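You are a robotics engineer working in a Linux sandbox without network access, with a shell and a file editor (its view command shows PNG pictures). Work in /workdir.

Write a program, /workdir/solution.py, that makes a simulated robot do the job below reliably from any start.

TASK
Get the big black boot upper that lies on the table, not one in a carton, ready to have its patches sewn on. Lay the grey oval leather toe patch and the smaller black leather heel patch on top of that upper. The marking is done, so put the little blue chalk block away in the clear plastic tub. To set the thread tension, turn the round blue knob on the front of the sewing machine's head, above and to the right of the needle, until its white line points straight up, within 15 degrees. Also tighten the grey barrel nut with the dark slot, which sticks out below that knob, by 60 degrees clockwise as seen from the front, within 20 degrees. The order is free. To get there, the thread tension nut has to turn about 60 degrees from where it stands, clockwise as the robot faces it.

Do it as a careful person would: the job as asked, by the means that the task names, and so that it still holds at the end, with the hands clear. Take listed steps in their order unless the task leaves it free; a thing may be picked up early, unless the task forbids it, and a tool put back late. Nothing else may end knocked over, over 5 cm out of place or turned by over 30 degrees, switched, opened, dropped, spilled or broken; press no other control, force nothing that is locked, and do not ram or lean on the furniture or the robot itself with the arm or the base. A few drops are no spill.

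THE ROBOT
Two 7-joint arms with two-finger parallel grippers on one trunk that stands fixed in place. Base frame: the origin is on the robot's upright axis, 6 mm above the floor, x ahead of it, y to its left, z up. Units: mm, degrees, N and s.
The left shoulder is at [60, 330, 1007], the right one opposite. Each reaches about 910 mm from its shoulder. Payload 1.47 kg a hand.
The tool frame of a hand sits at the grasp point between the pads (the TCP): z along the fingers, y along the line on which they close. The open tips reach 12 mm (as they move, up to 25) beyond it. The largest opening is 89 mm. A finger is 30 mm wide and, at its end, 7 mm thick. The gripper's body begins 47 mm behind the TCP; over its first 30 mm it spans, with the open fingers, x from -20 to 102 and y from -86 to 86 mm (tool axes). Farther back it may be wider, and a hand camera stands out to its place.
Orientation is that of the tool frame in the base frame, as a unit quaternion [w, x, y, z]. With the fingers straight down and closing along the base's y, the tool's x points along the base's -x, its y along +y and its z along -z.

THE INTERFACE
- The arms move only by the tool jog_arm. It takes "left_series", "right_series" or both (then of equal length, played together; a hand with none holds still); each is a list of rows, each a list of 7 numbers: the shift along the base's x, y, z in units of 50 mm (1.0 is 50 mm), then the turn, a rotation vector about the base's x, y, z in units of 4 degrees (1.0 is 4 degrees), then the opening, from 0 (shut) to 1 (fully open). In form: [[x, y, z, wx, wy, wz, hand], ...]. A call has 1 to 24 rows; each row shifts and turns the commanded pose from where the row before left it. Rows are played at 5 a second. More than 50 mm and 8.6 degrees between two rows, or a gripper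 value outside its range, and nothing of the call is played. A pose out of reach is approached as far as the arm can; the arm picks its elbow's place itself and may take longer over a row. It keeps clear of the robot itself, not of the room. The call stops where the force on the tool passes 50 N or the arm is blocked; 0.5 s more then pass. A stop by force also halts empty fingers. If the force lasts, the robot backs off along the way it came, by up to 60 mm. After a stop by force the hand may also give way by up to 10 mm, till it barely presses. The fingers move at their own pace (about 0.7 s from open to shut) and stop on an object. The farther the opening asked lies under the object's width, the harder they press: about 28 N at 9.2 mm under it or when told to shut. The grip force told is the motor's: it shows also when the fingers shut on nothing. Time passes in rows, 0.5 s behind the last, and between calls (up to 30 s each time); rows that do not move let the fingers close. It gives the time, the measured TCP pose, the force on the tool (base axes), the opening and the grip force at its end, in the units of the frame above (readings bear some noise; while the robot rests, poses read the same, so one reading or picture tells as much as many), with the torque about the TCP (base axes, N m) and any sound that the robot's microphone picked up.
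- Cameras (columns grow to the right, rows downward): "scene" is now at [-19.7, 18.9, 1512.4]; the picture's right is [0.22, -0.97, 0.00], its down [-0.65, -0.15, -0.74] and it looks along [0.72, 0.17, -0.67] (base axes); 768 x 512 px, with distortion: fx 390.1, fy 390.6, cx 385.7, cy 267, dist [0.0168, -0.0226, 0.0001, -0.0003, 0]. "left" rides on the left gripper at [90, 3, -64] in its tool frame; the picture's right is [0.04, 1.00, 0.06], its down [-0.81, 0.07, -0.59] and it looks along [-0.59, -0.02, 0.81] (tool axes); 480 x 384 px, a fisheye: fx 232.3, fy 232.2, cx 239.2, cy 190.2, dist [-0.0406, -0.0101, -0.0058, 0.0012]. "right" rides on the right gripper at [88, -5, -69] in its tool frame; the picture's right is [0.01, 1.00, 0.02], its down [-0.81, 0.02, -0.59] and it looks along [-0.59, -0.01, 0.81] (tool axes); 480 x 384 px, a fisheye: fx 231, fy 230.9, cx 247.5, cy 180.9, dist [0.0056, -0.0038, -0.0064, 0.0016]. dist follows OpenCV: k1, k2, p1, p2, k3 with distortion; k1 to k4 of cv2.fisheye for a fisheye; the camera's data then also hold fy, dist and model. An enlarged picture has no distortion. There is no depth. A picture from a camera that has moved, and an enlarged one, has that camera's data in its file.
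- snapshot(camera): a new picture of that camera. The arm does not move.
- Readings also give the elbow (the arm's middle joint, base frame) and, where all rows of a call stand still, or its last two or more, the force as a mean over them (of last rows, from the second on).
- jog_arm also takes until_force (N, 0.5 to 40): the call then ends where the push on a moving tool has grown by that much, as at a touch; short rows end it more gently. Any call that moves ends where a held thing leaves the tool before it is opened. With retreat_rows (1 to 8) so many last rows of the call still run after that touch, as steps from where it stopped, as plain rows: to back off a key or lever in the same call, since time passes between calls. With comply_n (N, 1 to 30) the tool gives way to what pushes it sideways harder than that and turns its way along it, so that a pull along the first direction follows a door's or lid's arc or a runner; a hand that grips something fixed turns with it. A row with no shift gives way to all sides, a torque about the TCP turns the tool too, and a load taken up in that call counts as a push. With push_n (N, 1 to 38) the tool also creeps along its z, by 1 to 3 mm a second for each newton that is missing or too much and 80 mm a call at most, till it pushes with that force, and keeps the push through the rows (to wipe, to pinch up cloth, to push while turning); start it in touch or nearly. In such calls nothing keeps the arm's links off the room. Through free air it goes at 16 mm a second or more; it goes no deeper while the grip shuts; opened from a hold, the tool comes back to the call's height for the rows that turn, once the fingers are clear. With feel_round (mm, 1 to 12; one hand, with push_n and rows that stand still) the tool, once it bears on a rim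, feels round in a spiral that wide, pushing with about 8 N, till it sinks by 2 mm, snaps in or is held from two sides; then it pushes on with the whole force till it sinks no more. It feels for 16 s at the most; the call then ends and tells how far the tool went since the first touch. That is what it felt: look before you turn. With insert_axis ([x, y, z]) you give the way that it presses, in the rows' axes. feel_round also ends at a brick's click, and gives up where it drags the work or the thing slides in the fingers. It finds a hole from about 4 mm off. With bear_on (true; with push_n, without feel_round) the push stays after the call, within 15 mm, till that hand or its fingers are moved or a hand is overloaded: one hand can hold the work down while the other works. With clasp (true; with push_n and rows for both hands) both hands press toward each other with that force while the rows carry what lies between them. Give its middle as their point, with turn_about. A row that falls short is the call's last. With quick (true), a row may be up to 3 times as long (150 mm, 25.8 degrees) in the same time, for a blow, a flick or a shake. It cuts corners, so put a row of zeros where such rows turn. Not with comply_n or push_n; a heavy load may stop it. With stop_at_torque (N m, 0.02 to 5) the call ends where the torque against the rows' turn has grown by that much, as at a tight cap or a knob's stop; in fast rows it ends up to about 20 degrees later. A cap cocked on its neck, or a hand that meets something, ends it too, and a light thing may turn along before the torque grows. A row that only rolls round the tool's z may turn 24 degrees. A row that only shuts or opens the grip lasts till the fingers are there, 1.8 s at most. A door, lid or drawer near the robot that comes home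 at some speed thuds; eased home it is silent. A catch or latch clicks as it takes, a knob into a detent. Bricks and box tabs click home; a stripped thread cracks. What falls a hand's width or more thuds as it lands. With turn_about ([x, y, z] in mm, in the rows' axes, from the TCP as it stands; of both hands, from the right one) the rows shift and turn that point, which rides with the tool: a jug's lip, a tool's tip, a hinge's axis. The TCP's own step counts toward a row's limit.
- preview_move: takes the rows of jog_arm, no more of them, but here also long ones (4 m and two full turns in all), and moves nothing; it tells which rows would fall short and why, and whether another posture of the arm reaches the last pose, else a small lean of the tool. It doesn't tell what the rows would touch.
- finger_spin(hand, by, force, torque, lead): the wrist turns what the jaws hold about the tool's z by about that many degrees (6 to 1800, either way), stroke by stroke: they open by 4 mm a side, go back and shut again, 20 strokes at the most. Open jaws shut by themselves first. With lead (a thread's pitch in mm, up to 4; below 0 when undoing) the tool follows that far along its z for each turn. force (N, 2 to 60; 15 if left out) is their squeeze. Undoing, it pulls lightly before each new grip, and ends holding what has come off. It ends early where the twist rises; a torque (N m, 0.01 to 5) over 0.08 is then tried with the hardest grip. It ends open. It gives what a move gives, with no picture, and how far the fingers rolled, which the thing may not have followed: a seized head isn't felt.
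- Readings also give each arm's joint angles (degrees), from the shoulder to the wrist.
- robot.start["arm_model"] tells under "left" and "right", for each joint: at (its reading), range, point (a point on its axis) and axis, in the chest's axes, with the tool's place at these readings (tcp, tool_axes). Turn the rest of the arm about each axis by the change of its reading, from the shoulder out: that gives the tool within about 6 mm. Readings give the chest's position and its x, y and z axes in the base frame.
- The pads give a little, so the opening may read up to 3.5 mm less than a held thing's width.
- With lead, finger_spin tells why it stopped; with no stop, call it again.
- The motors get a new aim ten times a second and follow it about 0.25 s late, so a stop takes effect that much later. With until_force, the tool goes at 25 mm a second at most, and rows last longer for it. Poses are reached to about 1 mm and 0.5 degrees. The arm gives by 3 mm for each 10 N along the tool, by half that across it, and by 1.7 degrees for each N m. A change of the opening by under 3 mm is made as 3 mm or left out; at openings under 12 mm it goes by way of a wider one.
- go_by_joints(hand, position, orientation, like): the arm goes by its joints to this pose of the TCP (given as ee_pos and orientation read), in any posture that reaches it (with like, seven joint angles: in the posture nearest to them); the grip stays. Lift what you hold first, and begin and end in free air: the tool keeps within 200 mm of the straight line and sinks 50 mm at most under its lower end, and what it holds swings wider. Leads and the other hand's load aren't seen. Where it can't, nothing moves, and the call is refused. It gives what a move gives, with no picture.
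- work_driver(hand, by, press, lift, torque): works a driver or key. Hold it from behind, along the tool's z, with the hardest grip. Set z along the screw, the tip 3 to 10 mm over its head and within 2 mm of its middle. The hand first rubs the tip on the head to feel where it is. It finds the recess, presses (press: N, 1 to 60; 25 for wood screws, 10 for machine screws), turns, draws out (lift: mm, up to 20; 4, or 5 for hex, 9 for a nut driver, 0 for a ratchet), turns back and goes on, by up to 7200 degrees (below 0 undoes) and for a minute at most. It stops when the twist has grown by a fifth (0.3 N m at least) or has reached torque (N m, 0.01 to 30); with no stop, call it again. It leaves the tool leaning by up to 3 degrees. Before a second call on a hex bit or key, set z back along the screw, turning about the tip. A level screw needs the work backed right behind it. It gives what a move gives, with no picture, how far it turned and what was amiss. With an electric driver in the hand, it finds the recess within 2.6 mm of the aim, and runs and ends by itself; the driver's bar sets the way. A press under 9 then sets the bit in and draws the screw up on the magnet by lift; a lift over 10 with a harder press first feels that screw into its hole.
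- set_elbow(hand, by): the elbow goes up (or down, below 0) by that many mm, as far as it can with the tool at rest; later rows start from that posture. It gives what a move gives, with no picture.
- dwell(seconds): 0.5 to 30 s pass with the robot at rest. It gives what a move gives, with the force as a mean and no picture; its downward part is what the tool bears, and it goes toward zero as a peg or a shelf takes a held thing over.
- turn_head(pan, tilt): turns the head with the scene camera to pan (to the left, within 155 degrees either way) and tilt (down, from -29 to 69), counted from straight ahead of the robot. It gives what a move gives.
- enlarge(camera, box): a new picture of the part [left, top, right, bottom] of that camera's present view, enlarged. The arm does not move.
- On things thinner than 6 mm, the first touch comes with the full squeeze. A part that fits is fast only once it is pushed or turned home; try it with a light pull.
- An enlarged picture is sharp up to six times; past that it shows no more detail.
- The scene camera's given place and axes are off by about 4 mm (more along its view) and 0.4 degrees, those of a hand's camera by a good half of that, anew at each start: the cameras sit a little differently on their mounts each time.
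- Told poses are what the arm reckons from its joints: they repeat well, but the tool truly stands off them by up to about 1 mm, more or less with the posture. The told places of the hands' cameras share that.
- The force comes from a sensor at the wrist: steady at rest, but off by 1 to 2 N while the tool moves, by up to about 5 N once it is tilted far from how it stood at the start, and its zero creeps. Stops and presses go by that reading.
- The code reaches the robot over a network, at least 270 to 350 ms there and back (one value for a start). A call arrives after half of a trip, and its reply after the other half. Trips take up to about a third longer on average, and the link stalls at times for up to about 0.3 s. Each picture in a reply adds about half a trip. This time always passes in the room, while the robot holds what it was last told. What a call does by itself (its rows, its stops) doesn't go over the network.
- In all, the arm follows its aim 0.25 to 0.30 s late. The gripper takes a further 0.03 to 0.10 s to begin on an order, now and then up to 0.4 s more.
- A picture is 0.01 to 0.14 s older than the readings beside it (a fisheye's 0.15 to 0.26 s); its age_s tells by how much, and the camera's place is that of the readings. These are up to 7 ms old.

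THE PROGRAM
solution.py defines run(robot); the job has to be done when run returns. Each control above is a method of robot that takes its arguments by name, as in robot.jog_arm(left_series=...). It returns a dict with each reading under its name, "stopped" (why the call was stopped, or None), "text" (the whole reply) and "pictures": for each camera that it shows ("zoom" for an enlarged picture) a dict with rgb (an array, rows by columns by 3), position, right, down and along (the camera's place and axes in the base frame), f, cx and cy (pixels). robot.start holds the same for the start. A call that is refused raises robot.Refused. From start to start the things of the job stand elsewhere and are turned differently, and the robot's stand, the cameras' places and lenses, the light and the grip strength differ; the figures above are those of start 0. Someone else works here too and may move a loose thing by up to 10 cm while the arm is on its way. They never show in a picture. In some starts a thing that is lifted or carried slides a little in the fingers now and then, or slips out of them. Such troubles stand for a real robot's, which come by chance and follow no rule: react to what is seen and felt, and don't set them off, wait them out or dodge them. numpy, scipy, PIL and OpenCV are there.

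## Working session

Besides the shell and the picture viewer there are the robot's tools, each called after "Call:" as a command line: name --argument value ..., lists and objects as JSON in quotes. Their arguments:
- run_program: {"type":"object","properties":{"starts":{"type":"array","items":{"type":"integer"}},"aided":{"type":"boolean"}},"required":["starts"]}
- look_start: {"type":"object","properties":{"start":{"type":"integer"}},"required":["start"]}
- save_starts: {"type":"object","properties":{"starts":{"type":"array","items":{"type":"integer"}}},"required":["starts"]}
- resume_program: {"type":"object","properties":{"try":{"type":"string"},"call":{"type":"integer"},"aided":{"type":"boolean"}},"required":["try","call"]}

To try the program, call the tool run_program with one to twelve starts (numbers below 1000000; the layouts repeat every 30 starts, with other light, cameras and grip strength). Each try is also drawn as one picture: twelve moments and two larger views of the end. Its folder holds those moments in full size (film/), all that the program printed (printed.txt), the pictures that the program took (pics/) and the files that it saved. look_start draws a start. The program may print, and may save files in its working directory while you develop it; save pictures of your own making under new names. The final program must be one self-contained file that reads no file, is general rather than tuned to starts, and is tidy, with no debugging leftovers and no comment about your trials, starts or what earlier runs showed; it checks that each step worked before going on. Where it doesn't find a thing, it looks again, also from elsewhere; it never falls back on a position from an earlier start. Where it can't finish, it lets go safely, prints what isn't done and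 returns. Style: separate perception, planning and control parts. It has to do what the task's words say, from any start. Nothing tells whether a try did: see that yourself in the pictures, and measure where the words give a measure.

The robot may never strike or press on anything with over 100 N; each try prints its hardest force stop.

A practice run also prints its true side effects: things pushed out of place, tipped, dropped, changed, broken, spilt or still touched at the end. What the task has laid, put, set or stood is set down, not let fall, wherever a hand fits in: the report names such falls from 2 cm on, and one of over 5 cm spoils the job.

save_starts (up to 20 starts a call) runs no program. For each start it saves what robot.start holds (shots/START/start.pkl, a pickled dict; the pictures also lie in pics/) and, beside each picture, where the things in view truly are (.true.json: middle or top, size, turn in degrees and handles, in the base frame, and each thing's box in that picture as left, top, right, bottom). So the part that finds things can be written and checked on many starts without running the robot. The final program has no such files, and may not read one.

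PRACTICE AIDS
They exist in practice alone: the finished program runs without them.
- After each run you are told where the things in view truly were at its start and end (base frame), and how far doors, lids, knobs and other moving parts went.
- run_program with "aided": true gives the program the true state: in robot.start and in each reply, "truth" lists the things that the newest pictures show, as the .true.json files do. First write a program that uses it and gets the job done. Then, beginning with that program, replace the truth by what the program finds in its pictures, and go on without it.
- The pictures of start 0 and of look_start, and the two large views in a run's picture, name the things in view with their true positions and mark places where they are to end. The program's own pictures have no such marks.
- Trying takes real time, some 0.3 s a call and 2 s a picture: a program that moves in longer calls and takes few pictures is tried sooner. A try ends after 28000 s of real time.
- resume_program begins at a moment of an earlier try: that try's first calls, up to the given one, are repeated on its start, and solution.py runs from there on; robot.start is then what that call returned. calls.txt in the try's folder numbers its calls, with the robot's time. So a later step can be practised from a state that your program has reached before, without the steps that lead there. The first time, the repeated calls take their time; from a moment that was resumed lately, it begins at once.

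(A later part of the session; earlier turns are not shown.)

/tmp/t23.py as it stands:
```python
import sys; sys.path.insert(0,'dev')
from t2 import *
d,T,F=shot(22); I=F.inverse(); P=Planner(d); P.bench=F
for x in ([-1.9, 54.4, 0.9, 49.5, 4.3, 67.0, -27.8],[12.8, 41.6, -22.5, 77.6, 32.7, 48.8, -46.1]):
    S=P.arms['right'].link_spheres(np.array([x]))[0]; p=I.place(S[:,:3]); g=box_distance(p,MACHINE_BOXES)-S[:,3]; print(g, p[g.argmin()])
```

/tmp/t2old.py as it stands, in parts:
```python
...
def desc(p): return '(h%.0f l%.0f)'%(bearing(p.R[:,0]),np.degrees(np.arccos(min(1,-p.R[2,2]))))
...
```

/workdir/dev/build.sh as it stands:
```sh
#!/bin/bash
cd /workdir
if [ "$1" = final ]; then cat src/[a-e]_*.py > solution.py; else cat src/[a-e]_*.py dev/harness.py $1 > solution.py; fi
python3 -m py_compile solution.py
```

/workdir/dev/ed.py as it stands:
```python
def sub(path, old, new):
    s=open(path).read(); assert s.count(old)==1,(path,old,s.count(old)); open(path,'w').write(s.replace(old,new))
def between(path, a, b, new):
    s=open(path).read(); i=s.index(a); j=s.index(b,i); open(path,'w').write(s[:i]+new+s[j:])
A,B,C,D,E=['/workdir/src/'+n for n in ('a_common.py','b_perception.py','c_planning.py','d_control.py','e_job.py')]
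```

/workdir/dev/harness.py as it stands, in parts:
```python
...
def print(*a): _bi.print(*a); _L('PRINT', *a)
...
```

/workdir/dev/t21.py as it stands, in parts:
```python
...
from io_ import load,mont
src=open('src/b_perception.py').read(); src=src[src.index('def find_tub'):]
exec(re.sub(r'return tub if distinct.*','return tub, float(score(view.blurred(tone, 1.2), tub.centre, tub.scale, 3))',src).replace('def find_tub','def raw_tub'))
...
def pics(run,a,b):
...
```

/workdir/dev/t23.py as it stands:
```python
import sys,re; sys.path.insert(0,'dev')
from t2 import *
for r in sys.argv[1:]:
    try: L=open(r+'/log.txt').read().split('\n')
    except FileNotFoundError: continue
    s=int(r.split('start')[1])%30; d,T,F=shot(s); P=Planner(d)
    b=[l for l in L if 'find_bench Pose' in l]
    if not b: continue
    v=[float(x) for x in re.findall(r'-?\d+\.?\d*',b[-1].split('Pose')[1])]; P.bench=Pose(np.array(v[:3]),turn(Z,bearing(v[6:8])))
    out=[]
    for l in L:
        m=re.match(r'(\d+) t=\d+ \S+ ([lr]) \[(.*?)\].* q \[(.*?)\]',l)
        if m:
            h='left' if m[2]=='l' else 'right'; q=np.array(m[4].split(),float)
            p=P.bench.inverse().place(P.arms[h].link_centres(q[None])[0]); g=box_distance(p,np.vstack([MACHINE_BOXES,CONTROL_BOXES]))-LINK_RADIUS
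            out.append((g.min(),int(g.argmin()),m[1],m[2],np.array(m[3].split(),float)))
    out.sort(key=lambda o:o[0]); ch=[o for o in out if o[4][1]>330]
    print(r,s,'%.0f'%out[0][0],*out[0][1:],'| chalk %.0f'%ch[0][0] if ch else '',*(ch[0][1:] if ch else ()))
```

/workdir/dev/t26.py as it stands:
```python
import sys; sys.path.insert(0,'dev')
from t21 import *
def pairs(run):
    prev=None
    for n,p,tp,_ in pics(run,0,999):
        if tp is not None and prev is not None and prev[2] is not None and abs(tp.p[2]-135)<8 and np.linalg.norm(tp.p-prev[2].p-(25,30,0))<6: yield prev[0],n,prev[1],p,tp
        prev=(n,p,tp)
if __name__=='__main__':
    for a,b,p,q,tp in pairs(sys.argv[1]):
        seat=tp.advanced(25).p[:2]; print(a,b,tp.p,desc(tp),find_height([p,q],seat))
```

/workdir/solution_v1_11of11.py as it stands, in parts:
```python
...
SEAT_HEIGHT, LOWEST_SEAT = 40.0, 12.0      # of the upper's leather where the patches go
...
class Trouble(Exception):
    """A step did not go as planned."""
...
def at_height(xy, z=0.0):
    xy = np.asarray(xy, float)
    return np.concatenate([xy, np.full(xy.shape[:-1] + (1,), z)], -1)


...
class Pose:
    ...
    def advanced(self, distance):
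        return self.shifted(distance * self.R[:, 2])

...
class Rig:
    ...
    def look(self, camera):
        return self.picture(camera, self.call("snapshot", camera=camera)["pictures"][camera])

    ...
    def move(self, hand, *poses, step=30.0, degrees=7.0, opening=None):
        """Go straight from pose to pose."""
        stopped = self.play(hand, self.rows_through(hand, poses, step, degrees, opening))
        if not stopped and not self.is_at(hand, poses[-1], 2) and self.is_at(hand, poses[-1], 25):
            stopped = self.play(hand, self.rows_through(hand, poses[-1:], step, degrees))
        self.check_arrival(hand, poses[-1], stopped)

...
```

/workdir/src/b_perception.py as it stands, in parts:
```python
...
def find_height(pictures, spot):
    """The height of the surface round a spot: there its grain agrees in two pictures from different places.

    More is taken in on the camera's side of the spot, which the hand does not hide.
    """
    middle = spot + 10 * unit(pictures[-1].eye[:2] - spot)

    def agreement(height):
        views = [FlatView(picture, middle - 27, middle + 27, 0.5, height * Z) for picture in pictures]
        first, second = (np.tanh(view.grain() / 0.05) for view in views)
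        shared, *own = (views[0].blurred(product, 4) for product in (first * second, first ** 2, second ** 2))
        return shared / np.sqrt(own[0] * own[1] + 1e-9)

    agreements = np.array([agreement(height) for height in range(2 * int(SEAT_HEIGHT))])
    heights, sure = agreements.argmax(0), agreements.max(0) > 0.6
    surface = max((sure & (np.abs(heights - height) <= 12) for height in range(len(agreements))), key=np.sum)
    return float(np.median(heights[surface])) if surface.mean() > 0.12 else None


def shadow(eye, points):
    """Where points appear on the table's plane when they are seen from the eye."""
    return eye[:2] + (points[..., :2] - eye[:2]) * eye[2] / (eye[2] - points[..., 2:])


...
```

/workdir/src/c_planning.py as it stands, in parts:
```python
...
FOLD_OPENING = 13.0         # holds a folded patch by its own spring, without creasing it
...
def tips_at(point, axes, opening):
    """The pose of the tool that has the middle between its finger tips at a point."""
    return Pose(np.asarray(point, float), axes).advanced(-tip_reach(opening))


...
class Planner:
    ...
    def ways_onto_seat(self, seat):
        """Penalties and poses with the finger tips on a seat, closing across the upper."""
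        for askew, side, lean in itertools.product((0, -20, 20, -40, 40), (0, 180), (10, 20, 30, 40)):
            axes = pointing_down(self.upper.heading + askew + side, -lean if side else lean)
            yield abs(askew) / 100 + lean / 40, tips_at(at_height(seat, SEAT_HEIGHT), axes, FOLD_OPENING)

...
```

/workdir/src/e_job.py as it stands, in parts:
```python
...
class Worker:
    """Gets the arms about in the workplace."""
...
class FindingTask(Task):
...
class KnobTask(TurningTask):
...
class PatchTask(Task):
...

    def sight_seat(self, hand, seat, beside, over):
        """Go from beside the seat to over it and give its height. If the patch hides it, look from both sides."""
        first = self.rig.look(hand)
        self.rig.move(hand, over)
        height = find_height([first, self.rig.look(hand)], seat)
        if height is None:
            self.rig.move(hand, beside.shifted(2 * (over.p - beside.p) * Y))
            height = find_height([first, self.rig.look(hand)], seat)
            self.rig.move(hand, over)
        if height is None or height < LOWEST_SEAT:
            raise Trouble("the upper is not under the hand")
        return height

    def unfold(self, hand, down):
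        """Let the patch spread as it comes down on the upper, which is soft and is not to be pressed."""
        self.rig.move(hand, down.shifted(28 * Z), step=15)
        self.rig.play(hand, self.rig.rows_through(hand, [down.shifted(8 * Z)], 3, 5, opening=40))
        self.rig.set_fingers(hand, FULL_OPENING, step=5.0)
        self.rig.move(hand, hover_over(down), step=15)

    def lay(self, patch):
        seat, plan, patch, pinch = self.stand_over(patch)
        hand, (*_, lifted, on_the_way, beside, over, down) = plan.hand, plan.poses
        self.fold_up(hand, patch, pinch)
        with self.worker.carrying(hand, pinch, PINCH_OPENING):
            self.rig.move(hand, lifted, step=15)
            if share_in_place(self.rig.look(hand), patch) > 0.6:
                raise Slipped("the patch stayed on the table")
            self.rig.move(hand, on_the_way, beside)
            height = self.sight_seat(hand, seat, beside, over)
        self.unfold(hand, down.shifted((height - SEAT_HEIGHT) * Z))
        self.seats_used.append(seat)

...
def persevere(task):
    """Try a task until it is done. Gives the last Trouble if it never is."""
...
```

Call:
run_program --starts '[40,100]' --aided true

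```text
start 40: the program ran to its end; ended at 429 s after 216 calls; force stops 0; side effects: none; picture: runs/042_start40/film.png
truly, at the start (base frame, mm): grey toe patch middle [484.0, -438.0, 753.0], its own corners [[457.0, -485.0, 753.0], [523.0, -476.0, 753.0], [500.0, -393.0, 753.0], [456.0, -399.0, 753.0]], 100% lying open; boot upper at the machine middle [581.0, 9.0, 770.0], its own corners [[347.0, 51.0, 698.0], [357.0, -200.0, 712.0], [836.0, -39.0, 757.0], [702.0, 160.0, 753.0]], 93% lying open; black heel patch middle [476.0, -288.0, 753.0], its own corners [[448.0, -333.0, 753.0], [508.0, -330.0, 753.0], [495.0, -244.0, 753.0], [452.0, -246.0, 753.0]], 100% lying open; blue chalk holder middle [652.0, 299.0, 767.0], turned -136.0 degrees; clear tub middle [863.0, 373.0, 792.0], turned -1.0 degrees; blue pre-tension knob middle [563.0, -205.0, 1120.0], turned to -70.0 degrees (shut -90.0, open 90.0); thread tension nut middle [562.0, -159.0, 1049.0], turned to 0.0 degrees (shut -90.0, open 90.0); thread take-up middle [575.0, -119.0, 1164.0], slid to -0.0 (shut 0.0, open 45.0); half-stitch key middle [586.0, -142.0, 1025.0], slid to -0.0 (shut 0.0, open 2.0); foot lifter lever middle [681.0, -40.0, 1062.0], turned to 0.0 degrees (shut 0.0, open 60.0); large stitch key middle [586.0, -142.0, 1005.0], slid to -0.0 (shut 0.0, open 2.0); presser bar middle [615.0, -86.0, 979.0], slid to -0.0 (shut 0.0, open 12.0); roller foot middle [610.0, -81.0, 949.0], turned to -0.0 degrees (shut 0.0, open 360.0); hook cover middle [624.0, -133.0, 917.0], turned to -0.0 degrees (shut 0.0, open 120.0); counter reset key middle [581.0, -426.0, 1112.0], slid to -0.0 (shut 0.0, open 2.0); boot buckle middle [513.0, 42.0, 804.0], turned -53.0 degrees
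truly, at the end (base frame, mm): grey toe patch middle [489.0, -22.0, 785.0], its own corners [[470.0, -72.0, 778.0], [533.0, -52.0, 785.0], [497.0, 25.0, 791.0], [455.0, 12.0, 782.0]], 100% lying open; boot upper at the machine middle [576.0, 13.0, 768.0], its own corners [[343.0, 62.0, 696.0], [353.0, -189.0, 699.0], [829.0, -41.0, 753.0], [700.0, 162.0, 753.0]], 92% lying open; black heel patch middle [564.0, 19.0, 797.0], its own corners [[549.0, -29.0, 784.0], [606.0, -11.0, 786.0], [572.0, 66.0, 809.0], [530.0, 53.0, 804.0]], 100% lying open; blue chalk holder middle [880.0, 374.0, 771.0], turned -174.0 degrees; clear tub middle [865.0, 374.0, 792.0], turned -2.0 degrees; blue pre-tension knob middle [563.0, -205.0, 1120.0], turned to -1.1 degrees (shut -90.0, open 90.0); thread tension nut middle [562.0, -159.0, 1049.0], turned to 59.5 degrees (shut -90.0, open 90.0)
truly, parts that move: blue pre-tension knob turns from -90 (shut) to 90 (open) degrees: -70 at the start, -70 to -1.1 on the way, -1.1 at the end; thread tension nut turns from -90 (shut) to 90 (open) degrees: 0 at the start, 0 to 59.5 on the way, 59.5 at the end; thread take-up slides from 0 (shut) to 45 (open) mm: -0 at the start, -0 to -0 on the way, -0 at the end; half-stitch key slides from 0 (shut) to 2 (open) mm: -0 at the start, -0 to -0 on the way, -0 at the end; foot lifter lever turns from 0 (shut) to 60 (open) degrees: 0 at the start, 0 to 0 on the way, 0 at the end; large stitch key slides from 0 (shut) to 2 (open) mm: -0 at the start, -0 to -0 on the way, -0 at the end; presser bar slides from 0 (shut) to 12 (open) mm: -0 at the start, -0 to -0 on the way, -0 at the end; roller foot turns from 0 (shut) to 360 (open) degrees: -0 at the start, -0 to -0 on the way, -0 at the end
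Trouble in putting the chalk into the tub: the fingers missed the chalk.

start 100: the program ran to its end; ended at 318 s after 170 calls; force stops 0; side effects: none; picture: runs/042_start100/film.png
truly, at the start (base frame, mm): grey toe patch middle [484.0, -438.0, 753.0], its own corners [[457.0, -485.0, 753.0], [523.0, -476.0, 753.0], [500.0, -393.0, 753.0], [456.0, -399.0, 753.0]], 100% lying open; boot upper at the machine middle [581.0, 9.0, 770.0], its own corners [[347.0, 51.0, 698.0], [357.0, -200.0, 712.0], [836.0, -39.0, 757.0], [702.0, 160.0, 753.0]], 93% lying open; black heel patch middle [476.0, -288.0, 753.0], its own corners [[448.0, -333.0, 753.0], [508.0, -330.0, 753.0], [495.0, -244.0, 753.0], [452.0, -246.0, 753.0]], 100% lying open; blue chalk holder middle [652.0, 299.0, 767.0], turned -136.0 degrees; clear tub middle [863.0, 373.0, 792.0], turned -1.0 degrees; blue pre-tension knob middle [563.0, -205.0, 1120.0], turned to -70.0 degrees (shut -90.0, open 90.0); thread tension nut middle [562.0, -159.0, 1049.0], turned to 0.0 degrees (shut -90.0, open 90.0); thread take-up middle [575.0, -119.0, 1164.0], slid to -0.0 (shut 0.0, open 45.0); half-stitch key middle [586.0, -142.0, 1025.0], slid to -0.0 (shut 0.0, open 2.0); large stitch key middle [586.0, -142.0, 1005.0], slid to -0.0 (shut 0.0, open 2.0); counter reset key middle [581.0, -426.0, 1112.0], slid to -0.0 (shut 0.0, open 2.0); back-tack key middle [583.0, -462.0, 1112.0], slid to -0.0 (shut 0.0, open 2.0); presser bar middle [615.0, -86.0, 979.0], slid to -0.0 (shut 0.0, open 12.0); power switch middle [582.0, -501.0, 1115.0], turned to 12.0 degrees (shut -12.0, open 12.0); roller foot middle [610.0, -81.0, 949.0], turned to -0.0 degrees (shut 0.0, open 360.0); stitch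 length dial middle [596.0, -457.0, 1012.0], turned to 0.0 degrees (shut -60.0, open 60.0)
truly, at the end (base frame, mm): grey toe patch middle [488.0, -24.0, 785.0], its own corners [[470.0, -74.0, 778.0], [533.0, -54.0, 785.0], [496.0, 23.0, 791.0], [454.0, 10.0, 782.0]], 100% lying open; boot upper at the machine middle [579.0, 10.0, 769.0], its own corners [[344.0, 56.0, 699.0], [356.0, -196.0, 704.0], [833.0, -40.0, 754.0], [701.0, 161.0, 753.0]], 93% lying open; black heel patch middle [567.0, 8.0, 795.0], its own corners [[554.0, -41.0, 781.0], [610.0, -20.0, 782.0], [573.0, 54.0, 808.0], [532.0, 40.0, 804.0]], 100% lying open; blue chalk holder middle [884.0, 375.0, 771.0], turned -177.0 degrees; clear tub middle [867.0, 374.0, 792.0], turned -1.0 degrees; blue pre-tension knob middle [563.0, -205.0, 1120.0], turned to -0.6 degrees (shut -90.0, open 90.0); thread tension nut middle [562.0, -159.0, 1049.0], turned to 59.8 degrees (shut -90.0, open 90.0)
truly, parts that move: blue pre-tension knob turns from -90 (shut) to 90 (open) degrees: -70 at the start, -70 to -0.6 on the way, -0.6 at the end; thread tension nut turns from -90 (shut) to 90 (open) degrees: 0 at the start, 0 to 59.8 on the way, 59.8 at the end; thread take-up slides from 0 (shut) to 45 (open) mm: -0 at the start, -0 to -0 on the way, -0 at the end; half-stitch key slides from 0 (shut) to 2 (open) mm: -0 at the start, -0 to -0 on the way, -0 at the end; large stitch key slides from 0 (shut) to 2 (open) mm: -0 at the start, -0 to -0 on the way, -0 at the end; counter reset key slides from 0 (shut) to 2 (open) mm: -0 at the start, -0 to -0 on the way, -0 at the end; back-tack key slides from 0 (shut) to 2 (open) mm: -0 at the start, -0 to -0 on the way, -0 at the end; presser bar slides from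 0 (shut) to 12 (open) mm: -0 at the start, -0 to -0 on the way, -0 at the end
```

```bash
cd /workdir && grep -h -E "find_height|plan_transfer" runs/042*/log.txt | cut -c1-220; grep -B22 -A22 "missed the chalk" runs/042_start40/log.txt | cut -c1-210 | head -60; python3 dev/t23.py runs/042_*; grep -c leant runs/042*/log.txt
```

```text
  > plan_transfer Plan(right q[   6.   -4.    0.  135.   -0.   49. -154.] Pose([-102.7  -78.2  135. ] z[ 0.  0. -1.] x[-0.91  0.42  0.  ]) .. Pose([ -1.9 230.1  63.4] z[ 0.34 -0.04 -0.94] x[-0.93  0.12 -0.34])) (6.2s) 
  > find_height 48.00 (0.2s) 
  > plan_transfer Plan(right q[-20. -19.   0. 157.  22.  27. -47.] Pose([-162.6 -234.4  135. ] z[ 0.34  0.03 -0.94] x[0.94 0.08 0.34]) .. Pose([-88.7 187.   64.5] z[ 0.17  0.04 -0.98] x[0.96 0.21 0.17])) (13.4s) 
  > find_height 35.00 (0.2s) 
  > plan_transfer Plan(right q[   5.   -3.    0.  135.    0.   48. -153.] Pose([-98.8 -78.8 135. ] z[ 0.  0. -1.] x[-0.91  0.42  0.  ]) .. Pose([  1.7 230.   63.4] z[ 0.34 -0.04 -0.94] x[-0.93  0.11 -0.34])) (5.4s) 
  > find_height 52.00 (0.2s) 
  > plan_transfer Plan(right q[-20. -19.   0. 157.  21.  26. -46.] Pose([-158.9 -234.2  135. ] z[ 0.34  0.03 -0.94] x[0.94 0.08 0.34]) .. Pose([-89.1 185.9  63.4] z[ 0.33  0.08 -0.94] x[0.92 0.21 0.34])) (16.6s) 
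  > find_height 33.00 (0.2s) 
  > find_tub Tub([325.4 562. ] 1.024) (1.1s) 
70 snapshot {'camera': 'left'}
71 enlarge {'camera': 'left', 'box': [178, 0, 258, 80]}
  > find_tub Tub([324.2 560.9] 1.014) (0.5s) 
  > sight_tub Tub([324.2 560.9] 1.014) (1.7s) 
  > survey Chalk([107.8 499.1  14.3] h40 [28.5 17.2 28.5]) (2.4s) 
  > plan_chalk_grip Plan(left q[ 3. 28.  0. 93. -0. 59. 47.] Pose([107.8 499.1 135. ] z[ 0.  0. -1.] x[0.76 0.65 0.  ]) .. Pose([107.8 499.1  39.2] z[ 0.  0. -1.] x[0.76 0.65 0.  ])) (0.1s) 
  > route [[ 3.  28.   0.  92.6 -0.  59.4 46.6]] (0.0s) 
72 t=124 go_ l [108.5 498.9 135.4] F [-0.3, 0.1, 0.3] w 88.8 q [ 3 28  0 92  0 60 47]  
73 t=126 jog l [106.8 499.5 135.1] F [-0.1, 0.2, -0.1] w 88.8 q [ 3 28  0 93  0 59 47]  
74 snapshot {'camera': 'left'}
  > find_tub None (1.1s) 
75 t=129 jog l [106.9 499.  134.6] F [-0.1, 0.1, -0.1] w 41.2 q [ 3 28  0 93  0 59 46]  
76 t=132 jog l [107.8 498.6  84.1] F [0.1, 0.5, -0.2] w 41.2 q [ 3 32  0 96  0 52 47] {'until_force': 4.0} 
77 snapshot {'camera': 'left'}
78 enlarge {'camera': 'left', 'box': [158, 89, 339, 255]}
  > find_chalk Chalk([105.4 498.9  14.3] h39 [28.7 17.3 28.7]) (0.2s) 
  > sight_chalk Chalk([105.4 498.9  14.3] h39 [28.7 17.3 28.7]) (0.2s) 
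79 t=137 jog l [105.9 499.7  38.9] F [-0.3, 0.3, 0.1] w 41.2 q [ 3 36  0 98  0 47 47] {'until_force': 4.0} 
     TRUE blue chalk holder [167.7 536.   15.5] {'yaw': -136.0, 'tilt': 0} 
80 t=139 jog l [105.9 499.7  39. ] F [-0.4, 0.2, -0.3] w 0.0 q [ 3 36  0 98  0 47 47]  
81 t=140 jog l [105.9 499.7  39.1] F [-0.4, 0.0, 0.2] w 41.2 q [ 3 36  0 98  0 47 47]  
  ! take TROUBLE the fingers missed the chalk
  ! attempt TROUBLE the fingers missed the chalk
82 t=143 jog l [105.8 500.  135.6] F [0.3, 0.1, -0.2] w 41.2 q [ 3 28  0 93  0 59 46]  
PRINT Trouble in putting the chalk into the tub: the fingers missed the chalk.
  > plan_overview Plan(left q[  8. -41.   0. 149. -12.  35.  19.] Pose([-80. 500. 330.] z[ 0.62  0.   -0.79] x[0.79 0.   0.62]) .. Pose([-80. 500. 330.] z[ 0.62  0.   -0.79] x[0.79 0.   0.62])) (0.1s) 
  > route [[  8.1 -40.8   0.  148.7 -12.   35.2  18.7]] (0.0s) 
83 t=145 go_ l [-80.5 500.5 330.1] F [-1.4, -0.3, -0.6] w 41.2 q [  7 -41   1 149 -11  35  18]  
84 t=147 jog l [-79.9 499.3 330. ] F [-1.7, 0.1, 0.2] w 88.3 q [  7 -41   1 149 -11  35  18]  
85 snapshot {'camera': 'left'}
  > find_chalk Chalk([170.1 536.4  13.5] h42 [27.  16.3 27. ]) (0.3s) 
86 snapshot {'camera': 'left'}
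87 enlarge {'camera': 'left', 'box': [188, 52, 268, 132]}
  > find_chalk Chalk([168.2 535.2  14.3] h40 [28.6 17.3 28.6]) (0.2s) 
  > sight_chalk Chalk([168.2 535.2  14.3] h40 [28.6 17.3 28.6]) (0.2s) 
  > find_tub Tub([325.  561.8] 1.023) (1.2s) 
88 snapshot {'camera': 'left'}
89 enlarge {'camera': 'left', 'box': [177, 0, 257, 80]}
  > find_tub Tub([324.  560.6] 1.014) (0.6s) 
  > sight_tub Tub([324.  560.6] 1.014) (1.8s) 
  > survey Chalk([168.2 535.2  14.3] h40 [28.6 17.3 28.6]) (2.4s) 
  > plan_chalk_grip Plan(left q[-1. 40.  0. 73.  0. 67. 43.] Pose([168.2 535.2 135. ] z[ 0.  0. -1.] x[0.76 0.65 0.  ]) .. Pose([168.2 535.2  39.3] z[ 0.  0. -1.] x[0.76 0.65 0.  ])) (0.2s) 
  > route [[-0.7 40.5  0.  72.5  0.  67.  42.9]] (0.0s) 
90 t=154 go_ l [168.3 535.4 134.9] F [0.5, 0.0, 0.2] w 88.3 q [ 0 40 -1 72  1 67 42]  
91 t=156 jog l [168.2 535.2 135. ] F [-0.1, 0.2, 0.0] w 88.3 q [ 0 40 -1 73  1 67 42]  
92 snapshot {'camera': 'left'}
  > find_tub None (1.1s) 
runs/042_start100 10 10 11 128 r [ -1. 230.  80.] | chalk 176 13 13 l [127. 405. 556.]
runs/042_start40 10 10 11 153 r [  2. 230.  84.] | chalk 86 13 173 l [-176.  368.  334.]
runs/042_start100/log.txt:0
runs/042_start40/log.txt:0
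```

```bash
cd /workdir && cat > dev/x_third.py <<'EOF'

_fh = find_height; _k = [0]
def find_height(p, s):
    _k[0] += 1; h = _fh(p, s)
    return None if _k[0] % 2 else h
def run(robot):
    w = Worker(robot); persevere(FindingTask(w)); persevere(KnobTask(w)); print(persevere(PatchTask(w)))
EOF
dev/build.sh dev/x_third.py
```

```text
(no output)
```

Call:
run_program --starts '[100,33,52]' --aided true

```text
start 100: the program ran to its end; ended at 231 s after 117 calls; force stops 0; side effects: none; picture: runs/043_start100/film.png
truly, at the start (base frame, mm): grey toe patch middle [484.0, -438.0, 753.0], its own corners [[457.0, -485.0, 753.0], [523.0, -476.0, 753.0], [500.0, -393.0, 753.0], [456.0, -399.0, 753.0]], 100% lying open; boot upper at the machine middle [581.0, 9.0, 770.0], its own corners [[347.0, 51.0, 698.0], [357.0, -200.0, 712.0], [836.0, -39.0, 757.0], [702.0, 160.0, 753.0]], 93% lying open; black heel patch middle [476.0, -288.0, 753.0], its own corners [[448.0, -333.0, 753.0], [508.0, -330.0, 753.0], [495.0, -244.0, 753.0], [452.0, -246.0, 753.0]], 100% lying open; blue chalk holder middle [652.0, 299.0, 767.0], turned -136.0 degrees; clear tub middle [863.0, 373.0, 792.0], turned -1.0 degrees; blue pre-tension knob middle [563.0, -205.0, 1120.0], turned to -70.0 degrees (shut -90.0, open 90.0); thread tension nut middle [562.0, -159.0, 1049.0], turned to 0.0 degrees (shut -90.0, open 90.0); thread take-up middle [575.0, -119.0, 1164.0], slid to -0.0 (shut 0.0, open 45.0); half-stitch key middle [586.0, -142.0, 1025.0], slid to -0.0 (shut 0.0, open 2.0); large stitch key middle [586.0, -142.0, 1005.0], slid to -0.0 (shut 0.0, open 2.0); counter reset key middle [581.0, -426.0, 1112.0], slid to -0.0 (shut 0.0, open 2.0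); back-tack key middle [583.0, -462.0, 1112.0], slid to -0.0 (shut 0.0, open 2.0); presser bar middle [615.0, -86.0, 979.0], slid to -0.0 (shut 0.0, open 12.0); power switch middle [582.0, -501.0, 1115.0], turned to 12.0 degrees (shut -12.0, open 12.0); roller foot middle [610.0, -81.0, 949.0], turned to -0.0 degrees (shut 0.0, open 360.0); stitch length dial middle [596.0, -457.0, 1012.0], turned to 0.0 degrees (shut -60.0, open 60.0)
truly, at the end (base frame, mm): grey toe patch middle [485.0, -25.0, 784.0], its own corners [[468.0, -75.0, 778.0], [531.0, -54.0, 785.0], [492.0, 23.0, 790.0], [450.0, 8.0, 781.0]], 100% lying open; boot upper at the machine middle [579.0, 11.0, 768.0], its own corners [[344.0, 56.0, 698.0], [356.0, -196.0, 703.0], [833.0, -40.0, 753.0], [701.0, 161.0, 753.0]], 92% lying open; black heel patch middle [560.0, 17.0, 797.0], its own corners [[546.0, -32.0, 785.0], [602.0, -13.0, 787.0], [567.0, 64.0, 809.0], [526.0, 50.0, 806.0]], 100% lying open; blue chalk holder middle [652.0, 299.0, 767.0], turned -136.0 degrees; clear tub middle [863.0, 373.0, 792.0], turned -1.0 degrees; blue pre-tension knob middle [563.0, -205.0, 1120.0], turned to -1.0 degrees (shut -90.0, open 90.0); thread tension nut middle [562.0, -159.0, 1049.0], turned to 0.0 degrees (shut -90.0, open 90.0); counter reset key middle [581.0, -426.0, 1112.0], slid to -0.0 (shut 0.0, open 2.0); back-tack key middle [583.0, -462.0, 1112.0], slid to -0.0 (shut 0.0, open 2.0); power switch middle [582.0, -501.0, 1115.0], turned to 12.0 degrees (shut -12.0, open 12.0); stitch length dial middle [596.0, -457.0, 1012.0], turned to 0.0 degrees (shut -60.0, open 60.0); speed dial middle [599.0, -487.0, 927.0], turned to 0.0 degrees (shut -60.0, open 60.0); needle lamp key middle [587.0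, -161.0, 1023.0], slid to -0.0 (shut 0.0, open 2.0); reverse lever middle [561.0, -432.0, 829.0], turned to -0.0 degrees (shut 0.0, open 14.0); half-stitch key middle [586.0, -142.0, 1025.0], slid to -0.0 (shut 0.0, open 2.0); large stitch key middle [586.0, -142.0, 1005.0], slid to -0.0 (shut 0.0, open 2.0)
truly, parts that move: blue pre-tension knob turns from -90 (shut) to 90 (open) degrees: -70 at the start, -70 to -1 on the way, -1 at the end; thread tension nut turns from -90 (shut) to 90 (open) degrees: 0 at the start, 0 to 0 on the way, 0 at the end; thread take-up slides from 0 (shut) to 45 (open) mm: -0 at the start, -0 to -0 on the way, -0 at the end; half-stitch key slides from 0 (shut) to 2 (open) mm: -0 at the start, -0 to -0 on the way, -0 at the end; large stitch key slides from 0 (shut) to 2 (open) mm: -0 at the start, -0 to -0 on the way, -0 at the end; counter reset key slides from 0 (shut) to 2 (open) mm: -0 at the start, -0 to -0 on the way, -0 at the end; back-tack key slides from 0 (shut) to 2 (open) mm: -0 at the start, -0 to -0 on the way, -0 at the end; presser bar slides from 0 (shut) to 12 (open) mm: -0 at the start, -0 to -0 on the way, -0 at the end
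None

start 33: the program ran to its end; ended at 226 s after 118 calls; force stops 0; side effects: none; picture: runs/043_start33/film.png
truly, at the start (base frame, mm): grey toe patch middle [631.0, -245.0, 759.0], its own corners [[605.0, -293.0, 759.0], [670.0, -282.0, 759.0], [646.0, -200.0, 759.0], [602.0, -207.0, 759.0]], 100% lying open; boot upper at the machine middle [718.0, 204.0, 776.0], its own corners [[483.0, 240.0, 704.0], [499.0, -10.0, 718.0], [974.0, 161.0, 763.0], [836.0, 358.0, 759.0]], 93% lying open; black heel patch middle [619.0, -96.0, 759.0], its own corners [[593.0, -141.0, 759.0], [652.0, -137.0, 759.0], [638.0, -51.0, 759.0], [594.0, -54.0, 759.0]], 100% lying open; blue chalk holder middle [681.0, 472.0, 772.0], turned 45.0 degrees; clear tub middle [808.0, 523.0, 796.0], turned -2.0 degrees; blue pre-tension knob middle [705.0, -11.0, 1126.0], turned to -70.0 degrees (shut -90.0, open 90.0); thread tension nut middle [703.0, 35.0, 1055.0], turned to 0.0 degrees (shut -90.0, open 90.0)
truly, at the end (base frame, mm): grey toe patch middle [608.0, 208.0, 788.0], its own corners [[586.0, 159.0, 780.0], [650.0, 174.0, 790.0], [620.0, 254.0, 795.0], [577.0, 245.0, 784.0]], 100% lying open; boot upper at the machine middle [703.0, 238.0, 771.0], its own corners [[475.0, 296.0, 695.0], [485.0, 45.0, 686.0], [954.0, 176.0, 760.0], [831.0, 382.0, 759.0]], 92% lying open; black heel patch middle [707.0, 212.0, 792.0], its own corners [[675.0, 171.0, 781.0], [734.0, 173.0, 770.0], [730.0, 253.0, 803.0], [686.0, 253.0, 807.0]], 100% lying open; blue chalk holder middle [681.0, 472.0, 772.0], turned 45.0 degrees; clear tub middle [808.0, 523.0, 796.0], turned -2.0 degrees; blue pre-tension knob middle [705.0, -11.0, 1126.0], turned to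 -0.4 degrees (shut -90.0, open 90.0); thread tension nut middle [703.0, 35.0, 1055.0], turned to 0.0 degrees (shut -90.0, open 90.0); counter reset key middle [727.0, -231.0, 1118.0], slid to -0.0 (shut 0.0, open 2.0); back-tack key middle [730.0, -267.0, 1118.0], slid to -0.0 (shut 0.0, open 2.0); power switch middle [731.0, -306.0, 1121.0], turned to 12.0 degrees (shut -12.0, open 12.0); stitch length dial middle [744.0, -262.0, 1018.0], turned to 0.0 degrees (shut -60.0, open 60.0); speed dial middle [747.0, -292.0, 933.0], turned to 0.0 degrees (shut -60.0, open 60.0); needle lamp key middle [728.0, 34.0, 1029.0], slid to -0.0 (shut 0.0, open 2.0); reverse lever middle [708.0, -238.0, 835.0], turned to -0.0 degrees (shut 0.0, open 14.0); large stitch key middle [726.0, 53.0, 1011.0], slid to -0.0 (shut 0.0, open 2.0); handwheel middle [810.0, -361.0, 1133.0], turned to 0.0 degrees (shut 0.0, open 360.0)
truly, parts that move: blue pre-tension knob turns from -90 (shut) to 90 (open) degrees: -70 at the start, -70 to -0.4 on the way, -0.4 at the end; thread tension nut turns from -90 (shut) to 90 (open) degrees: 0 at the start, 0 to 0 on the way, 0 at the end; large stitch key slides from 0 (shut) to 2 (open) mm: -0 at the start, -0 to -0 on the way, -0 at the end; half-stitch key slides from 0 (shut) to 2 (open) mm: -0 at the start, -0 to -0 on the way, -0 at the end; roller foot turns from 0 (shut) to 360 (open) degrees: -0 at the start, -0 to -0 on the way, -0 at the end; hook cover turns from 0 (shut) to 120 (open) degrees: -0 at the start, -0 to -0 on the way, -0 at the end; presser bar slides from 0 (shut) to 12 (open) mm: -0 at the start, -0 to -0 on the way, -0 at the end; counter reset key slides from 0 (shut) to 2 (open) mm: -0 at the start, -0 to -0 on the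 way, -0 at the end
None

start 52: the program ran to its end; ended at 539 s after 198 calls; force stops 0; side effects: none; picture: runs/043_start52/film.png
truly, at the start (base frame, mm): grey toe patch middle [251.0, -677.0, 762.0], its own corners [[199.0, -691.0, 762.0], [252.0, -731.0, 762.0], [294.0, -656.0, 762.0], [258.0, -629.0, 762.0]], 100% lying open; boot upper at the machine middle [634.0, -426.0, 779.0], its own corners [[496.0, -233.0, 706.0], [327.0, -419.0, 720.0], [782.0, -639.0, 765.0], [826.0, -403.0, 761.0]], 93% lying open; black heel patch middle [350.0, -564.0, 762.0], its own corners [[299.0, -577.0, 762.0], [344.0, -616.0, 762.0], [395.0, -546.0, 762.0], [363.0, -517.0, 762.0]], 100% lying open; blue chalk holder middle [771.0, -274.0, 776.0], turned 172.0 degrees; clear tub middle [901.0, -323.0, 801.0], turned -53.0 degrees; blue pre-tension knob middle [471.0, -567.0, 1129.0], turned to -70.0 degrees (shut -90.0, open 90.0); thread tension nut middle [503.0, -533.0, 1057.0], turned to 0.0 degrees (shut -90.0, open 90.0); thread take-up middle [540.0, -513.0, 1173.0], slid to -0.0 (shut 0.0, open 45.0)
truly, at the end (base frame, mm): grey toe patch middle [551.0, -377.0, 795.0], its own corners [[506.0, -407.0, 787.0], [568.0, -428.0, 798.0], [584.0, -344.0, 806.0], [544.0, -330.0, 792.0]], 100% lying open; boot upper at the machine middle [634.0, -423.0, 777.0], its own corners [[498.0, -225.0, 707.0], [331.0, -413.0, 711.0], [779.0, -637.0, 762.0], [826.0, -402.0, 761.0]], 92% lying open; black heel patch middle [630.0, -403.0, 807.0], its own corners [[586.0, -428.0, 794.0], [639.0, -454.0, 797.0], [668.0, -375.0, 816.0], [629.0, -356.0, 814.0]], 100% lying open; blue chalk holder middle [771.0, -274.0, 776.0], turned 172.0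 degrees; clear tub middle [901.0, -323.0, 801.0], turned -53.0 degrees; blue pre-tension knob middle [471.0, -567.0, 1129.0], turned to -0.2 degrees (shut -90.0, open 90.0); thread tension nut middle [503.0, -533.0, 1057.0], turned to 0.0 degrees (shut -90.0, open 90.0); counter reset key middle [329.0, -736.0, 1121.0], slid to -0.0 (shut 0.0, open 2.0); back-tack key middle [305.0, -763.0, 1121.0], slid to -0.0 (shut 0.0, open 2.0); power switch middle [277.0, -791.0, 1123.0], turned to 12.0 degrees (shut -12.0, open 12.0); stitch length dial middle [318.0, -769.0, 1021.0], turned to 0.0 degrees (shut -60.0, open 60.0); speed dial middle [299.0, -792.0, 936.0], turned to 0.0 degrees (shut -60.0, open 60.0); needle lamp key middle [519.0, -552.0, 1031.0], slid to -0.0 (shut 0.0, open 2.0); reverse lever middle [310.0, -727.0, 838.0], turned to -0.0 degrees (shut 0.0, open 14.0); half-stitch key middle [532.0, -537.0, 1033.0], slid to -0.0 (shut 0.0, open 2.0); large stitch key middle [531.0, -537.0, 1013.0], slid to -0.0 (shut 0.0, open 2.0)
truly, parts that move: blue pre-tension knob turns from -90 (shut) to 90 (open) degrees: -70 at the start, -70 to -0.2 on the way, -0.2 at the end; thread tension nut turns from -90 (shut) to 90 (open) degrees: 0 at the start, 0 to 0 on the way, 0 at the end; thread take-up slides from 0 (shut) to 45 (open) mm: -0 at the start, -0 to -0 on the way, -0 at the end; power switch turns from -12 (shut) to 12 (open) degrees: 12 at the start, 12 to 12 on the way, 12 at the end; back-tack key slides from 0 (shut) to 2 (open) mm: -0 at the start, -0 to -0 on the way, -0 at the end; counter reset key slides from 0 (shut) to 2 (open) mm: -0 at the start, -0 to -0 on the way, -0 at the end; handwheel turns from 0 (shut) to 360 (open) degrees: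 0 at the start, 0 to 0 on the way, 0 at the end; stitch length dial turns from -60 (shut) to 60 (open) degrees: 0 at the start, 0 to 0 on the way, 0 at the end
Trouble in laying both patches on the upper: a patch lies beside the upper.
Trouble in laying both patches on the upper: no arm can bring it to the upper safely.
Trouble in laying both patches on the upper: no arm can bring it to the upper safely.
Trouble in laying both patches on the upper: no arm can bring it to the upper safely.
Trouble in laying both patches on the upper: no arm can bring it to the upper safely.
Trouble in laying both patches on the upper: no arm can bring it to the upper safely.
Trouble in laying both patches on the upper: no arm can bring it to the upper safely.
Trouble in laying both patches on the upper: no arm can bring it to the upper safely.
no arm can bring it to the upper safely
```

```bash
cd /workdir && for s in 100 33 52; do echo == $s; grep -h -E "find_height|plan_transfer|find_upper" runs/043_start$s/log.txt | cut -c1-220 | head -9; done; grep "find_loose" runs/043_start52/log.txt | sed -n 7,10p; grep -n -E "TRUE boot|find_height" runs/043_start33/log.txt | cut -c1-150
```

```text
== 100
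  > find_upper Sheet([ 40.9 223.5] h13 a96278) (0.2s) 
  > plan_transfer Plan(right q[   6.   -4.    0.  135.   -0.   49. -153.] Pose([-102.4  -77.8  135. ] z[ 0.  0. -1.] x[-0.91  0.42  0.  ]) .. Pose([ -1.7 230.1  63.4] z[ 0.34 -0.04 -0.94] x[-0.93  0.12 -0.34])) (5.9s) 
  > find_height 48.00 (0.2s) 
  > find_height 51.00 (0.2s) 
  > find_upper Sheet([ 40.3 224.5] h13 a95956) (0.2s) 
  > plan_transfer Plan(right q[-20. -19.   0. 157.  22.  27. -47.] Pose([-162.2 -234.   135. ] z[ 0.34  0.03 -0.94] x[0.94 0.08 0.34]) .. Pose([-88.9 186.8  64.5] z[ 0.17  0.04 -0.98] x[0.96 0.22 0.17])) (13.4s) 
  > find_height 35.00 (0.3s) 
  > find_height 34.00 (0.3s) 
  > find_upper Sheet([ 39.7 225.5] h12 a95992) (0.2s) 
== 33
  > find_upper Sheet([ 45.7 224.8] h15 a94670) (0.2s) 
  > plan_transfer Plan(left q[  28.   61.   25.   39.  -22.   83. -133.] Pose([-97.6 -76.  135. ] z[ 0.  0. -1.] x[-1.  0.  0.]) .. Pose([  2.9 229.6  63.4] z[ 0.34 -0.03 -0.94] x[-0.94  0.08 -0.34])) (5.3s) 
  > find_height 53.00 (0.2s) 
  > find_height 16.00 (0.2s) 
  > find_upper Sheet([ 39.3 262.6] h8 a92504) (0.2s) 
  > plan_transfer Plan(right q[ -31.   35.   50.   95.  -29.   64. -163.] Pose([ -96.8 -229.6  135. ] z[ 0.  0. -1.] x[-0.99 -0.1   0.  ]) .. Pose([-96.9 236.   63.4] z[ 0.34  0.05 -0.94] x[-0.93 -0.13 -0.34])) (4.8s) 
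  > find_height 31.00 (0.3s) 
  > find_height 33.00 (0.2s) 
  > find_upper Sheet([ 39.1 262.6] h7 a92384) (0.2s) 
== 52
  > find_upper Sheet([ 37.4 225.4] h15 a95200) (0.2s) 
  > plan_transfer Plan(right q[ -13.  -15.  -25.  143.   -8.   50. -147.] Pose([-103.3  -79.6  135. ] z[ 0.  0. -1.] x[-0.92  0.4   0.  ]) .. Pose([ -5.3 230.8  63.4] z[ 0.34 -0.03 -0.94] x[-0.94  0.09 -0.34])) (8.1s) 
  > find_height 51.00 (0.2s) 
  > find_height 53.00 (0.2s) 
  > find_upper Sheet([ 37.5 225.7] h14 a95430) (0.2s) 
  > plan_transfer Plan(right q[-113.  -16.   50.  140.   16.   51.  130.] Pose([-110.9 -231.2  135. ] z[ 0.  0. -1.] x[-0.95 -0.31  0.  ]) .. Pose([-90.1 183.7  64.5] z[ 0.14  0.1  -0.98] x[-0.81 -0.55 -0.17])) (9.6s) 
  > find_height 30.00 (0.2s) 
  > find_height 29.00 (0.2s) 
  > find_upper Sheet([ 36.5 228. ] h14 a95274) (0.2s) 
  > find_loose_leather [Sheet([146.9 469.3] h-76 a1621)] (0.5s) 
  > find_loose_leather [] (0.5s) 
  > find_loose_leather [Sheet([147.1 469.5] h-76 a1642)] (0.5s) 
  > find_loose_leather [] (0.5s) 
19:     TRUE boot upper at the machine [  5.9 217.5  20.4] {'lies_open': 0.93} 
113:  > find_height 53.00 (0.2s) 
117:  > find_height 16.00 (0.2s) 
122:     TRUE boot upper at the machine [ 16.1 218.3  12.8] {'lies_open': 0.95} 
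125:     TRUE boot upper at the machine [ 13.4 222.5  11.8] {'lies_open': 0.94} 
128:     TRUE boot upper at the machine [ 11.1 246.8  12.8] {'lies_open': 0.95} 
131:     TRUE boot upper at the machine [  7.1 248.   13.8] {'lies_open': 0.92} 
193:  > find_height 31.00 (0.3s) 
198:  > find_height 33.00 (0.2s) 
204:     TRUE boot upper at the machine [  6.1 248.1  12.8] {'lies_open': 0.92} 
208:     TRUE boot upper at the machine [  6.1 248.1  12.8] {'lies_open': 0.93} 
212:     TRUE boot upper at the machine [  5.2 248.2  12.8] {'lies_open': 0.92} 
```

```bash
cd /workdir && cat > dev/t27.py <<'EOF'
import sys; sys.path.insert(0,'dev')
from t26 import *
src=open('src/b_perception.py').read(); src=src[src.index('def find_height'):src.index('def shadow')]
exec(re.sub(r'return float\(np.median.*','return heights, sure',src).replace('def find_height','def raw_height'))
def report(tag,p,q,seat):
    h,s=raw_height([p,q],seat); sup=np.array([(s&(abs(h-k)<=12)).mean() for k in range(80)]); k=sup.argmax(); sel=s&(abs(h-k)<=12); m=np.median(h[sel])
    rest=s&(abs(h-m)>18); sup2=np.array([(rest&(abs(h-k)<=12)).mean() for k in range(80)])
    print(tag,'seat',seat,'h %.0f support %.2f rival %.2f at %d ratio %.2f'%(m,sup.max(),sup2.max(),sup2.argmax(),sup2.max()/sup.max()))
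for run in sys.argv[1:]:
    ps=list(pics(run,0,999)) if '043' in run else None
    for a,b,p,q,tp in pairs(run):
        seat=tp.advanced(25).p[:2]; report(run[5:]+' '+desc(tp),p,q,seat)
        if ps:
            third=[x for x in ps if x[0]>b and x[2] is not None and np.linalg.norm(x[2].p-tp.p-(-25,30,0))<6]
            if third: report('   third',p,third[0][1],seat)
EOF
python3 dev/t27.py runs/03[0-5]_* runs/04[1-3]_* > /tmp/h.txt; wc -l /tmp/h.txt; awk '{print $NF, $0}' /tmp/h.txt | sort -n | tail -14; echo; grep third /tmp/h.txt; sed -E 's/.*support ([0-9.]+).*/\1/' /tmp/h.txt | sort -n | head -12 | tr '\n' ' '
```

```text
87 /tmp/h.txt
0.06 041_start54 (h-165 l16) seat [-75. 198.] h 34 support 0.61 rival 0.04 at 3 ratio 0.06
0.08 041_start40 (h173 l20) seat [  8. 228.] h 51 support 0.72 rival 0.05 at 0 ratio 0.08
0.09    third seat [-88. 188.] h 34 support 0.52 rival 0.05 at 58 ratio 0.09
0.09 031_start61 (h-166 l10) seat [-86. 188.] h 30 support 0.74 rival 0.06 at 0 ratio 0.09
0.11 042_start40 (h173 l20) seat [  8. 229.] h 51 support 0.72 rival 0.08 at 1 ratio 0.11
0.12 031_start75 (h-165 l10) seat [-85. 191.] h 28 support 0.79 rival 0.09 at 67 ratio 0.12
0.13 041_start40 (h13 l20) seat [-81. 188.] h 36 support 0.12 rival 0.02 at 62 ratio 0.13
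0.14 031_start66 (h-166 l10) seat [-86. 186.] h 24 support 0.84 rival 0.11 at 67 ratio 0.14
0.28    third seat [-89. 238.] h 34 support 0.30 rival 0.08 at 0 ratio 0.28
0.29 042_start100 (h13 l10) seat [-88. 187.] h 35 support 0.25 rival 0.07 at 67 ratio 0.29
0.30 043_start100 (h13 l10) seat [-88. 188.] h 35 support 0.27 rival 0.08 at 67 ratio 0.30
0.33    third seat [ -0. 229.] h 53 support 0.40 rival 0.13 at 13 ratio 0.33
0.68    third seat [  3. 229.] h 52 support 0.23 rival 0.16 at 19 ratio 0.68
0.71    third seat [ 11. 229.] h 16 support 0.25 rival 0.17 at 48 ratio 0.71

   third seat [  3. 229.] h 52 support 0.23 rival 0.16 at 19 ratio 0.68
   third seat [-88. 188.] h 34 support 0.52 rival 0.05 at 58 ratio 0.09
   third seat [ 11. 229.] h 16 support 0.25 rival 0.17 at 48 ratio 0.71
   third seat [-89. 238.] h 34 support 0.30 rival 0.08 at 0 ratio 0.28
   third seat [ -0. 229.] h 53 support 0.40 rival 0.13 at 13 ratio 0.33
   third seat [-88. 185.] h 29 support 0.63 rival 0.01 at 39 ratio 0.02
0.10 0.12 0.16 0.23 0.25 0.25 0.27 0.30 0.30 0.40 0.48 0.50 
```

```bash
cd /workdir && python3 - <<'EOF'
import sys; sys.path.insert(0,'dev')
from ed import *
between(E,"    def sight_seat(self","    def unfold(self",'''    def sight_seat(self, hand, seat, over):
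        """Go from beside the seat to over it; the pictures from both places give its height."""
        first = self.rig.look(hand)
        self.rig.move(hand, over)
        height = find_height([first, self.rig.look(hand)], seat)
        if height is None or height < LOWEST_SEAT:
            raise Trouble("the upper is not to be seen under the hand")
        return height

''')
sub(E,"self.sight_seat(hand, seat, beside, over)","self.sight_seat(hand, seat, over)")
sub(B,"if surface.mean() > 0.12 else None","if surface.mean() > max(0.12, 0.65 * sure.mean()) else None")
sub(C,'''        """Penalties and poses with the finger tips on a seat, closing across the upper."""''','''        """Penalties and poses with the finger tips on a seat, closing across the upper.

        Where the tips lean toward the camera's side, the patch in them tends to hide the seat.
        """''')
sub(C,"yield abs(askew) / 100 + lean / 40, tips_at(at_height(seat, SEAT_HEIGHT), axes, FOLD_OPENING)","penalty = abs(askew) / 100 + lean / (40 if side else 15)\n            yield penalty, tips_at(at_height(seat, SEAT_HEIGHT), axes, FOLD_OPENING)")
sub('dev/t27.py',"print(tag,'seat',seat,","print('%.2f'%(sel.sum()/s.sum()),find_height([p,q],seat),tag,'seat',seat,")
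EOF
(python3 dev/t27.py runs/03[0-5]_* > /tmp/h.txt & python3 dev/t27.py runs/04[1-3]_* > /tmp/h2.txt; wait); cat /tmp/h.txt /tmp/h2.txt | sort -n | head -12; grep -h plan_transfer runs/03[0-3]*/log.txt runs/04[12]*/log.txt | grep -E "x\[0\.[0-9]+ [^]]*\]\)\) " | cut -c1-200
```

```text
0.55 None    third seat [  3. 229.] h 52 support 0.23 rival 0.16 at 19 ratio 0.68
0.56 None    third seat [ 11. 229.] h 16 support 0.25 rival 0.17 at 48 ratio 0.71
0.72 53.0    third seat [ -0. 229.] h 53 support 0.40 rival 0.13 at 13 ratio 0.33
0.75 34.0    third seat [-89. 238.] h 34 support 0.30 rival 0.08 at 0 ratio 0.28
0.75 35.0 043_start100 (h13 l10) seat [-88. 188.] h 35 support 0.27 rival 0.08 at 67 ratio 0.30
0.78 35.0 042_start100 (h13 l10) seat [-88. 187.] h 35 support 0.25 rival 0.07 at 67 ratio 0.29
0.84 24.0 031_start66 (h-166 l10) seat [-86. 186.] h 24 support 0.84 rival 0.11 at 67 ratio 0.14
0.84 28.0 031_start75 (h-165 l10) seat [-85. 191.] h 28 support 0.79 rival 0.09 at 67 ratio 0.12
0.86 30.0 031_start61 (h-166 l10) seat [-86. 188.] h 30 support 0.74 rival 0.06 at 0 ratio 0.09
0.86 None 041_start40 (h13 l20) seat [-81. 188.] h 36 support 0.12 rival 0.02 at 62 ratio 0.13
0.87 34.0 041_start54 (h-165 l16) seat [-75. 198.] h 34 support 0.61 rival 0.04 at 3 ratio 0.06
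0.89 51.0 042_start40 (h173 l20) seat [  8. 229.] h 51 support 0.72 rival 0.08 at 1 ratio 0.11
  > plan_transfer Plan(right q[-20. -19.   0. 156.  21.  27. -46.] Pose([-154.2 -237.4  135. ] z[ 0.34  0.04 -0.94] x[0.93 0.1  0.34]) .. Pose([-90.3 188.6  64.5] z[ 0.17  0.04 -0.98] x[0.95 0.24 0.17
  > plan_transfer Plan(right q[-20. -19.   0. 157.  21.  26. -46.] Pose([-158.9 -234.6  135. ] z[ 0.34  0.03 -0.94] x[0.94 0.08 0.34]) .. Pose([-89.  185.9  63.4] z[ 0.33  0.08 -0.94] x[0.92 0.21 0.34
  > plan_transfer Plan(right q[-23. -16.   0. 153.  27.  32. -67.] Pose([-156.9 -243.9  135. ] z[ 0.32  0.11 -0.94] x[0.89 0.3  0.34]) .. Pose([-89.  186.   63.4] z[ 0.33  0.08 -0.94] x[0.92 0.21 0.34
  > plan_transfer Plan(right q[-27. -12.   0. 148.  29.  38. -83.] Pose([-154.3 -253.8  135. ] z[ 0.29  0.18 -0.94] x[0.8  0.49 0.34]) .. Pose([-84.3 185.5  64.5] z[ 0.15  0.09 -0.98] x[0.83 0.54 0.17
  > plan_transfer Plan(right q[-20. -19.   0. 157.  22.  27. -47.] Pose([-162.6 -234.4  135. ] z[ 0.34  0.03 -0.94] x[0.94 0.08 0.34]) .. Pose([-88.7 187.   64.5] z[ 0.17  0.04 -0.98] x[0.96 0.21 0.17
  > plan_transfer Plan(right q[-20. -19.   0. 157.  21.  26. -46.] Pose([-158.9 -234.2  135. ] z[ 0.34  0.03 -0.94] x[0.94 0.08 0.34]) .. Pose([-89.1 185.9  63.4] z[ 0.33  0.08 -0.94] x[0.92 0.21 0.34
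```

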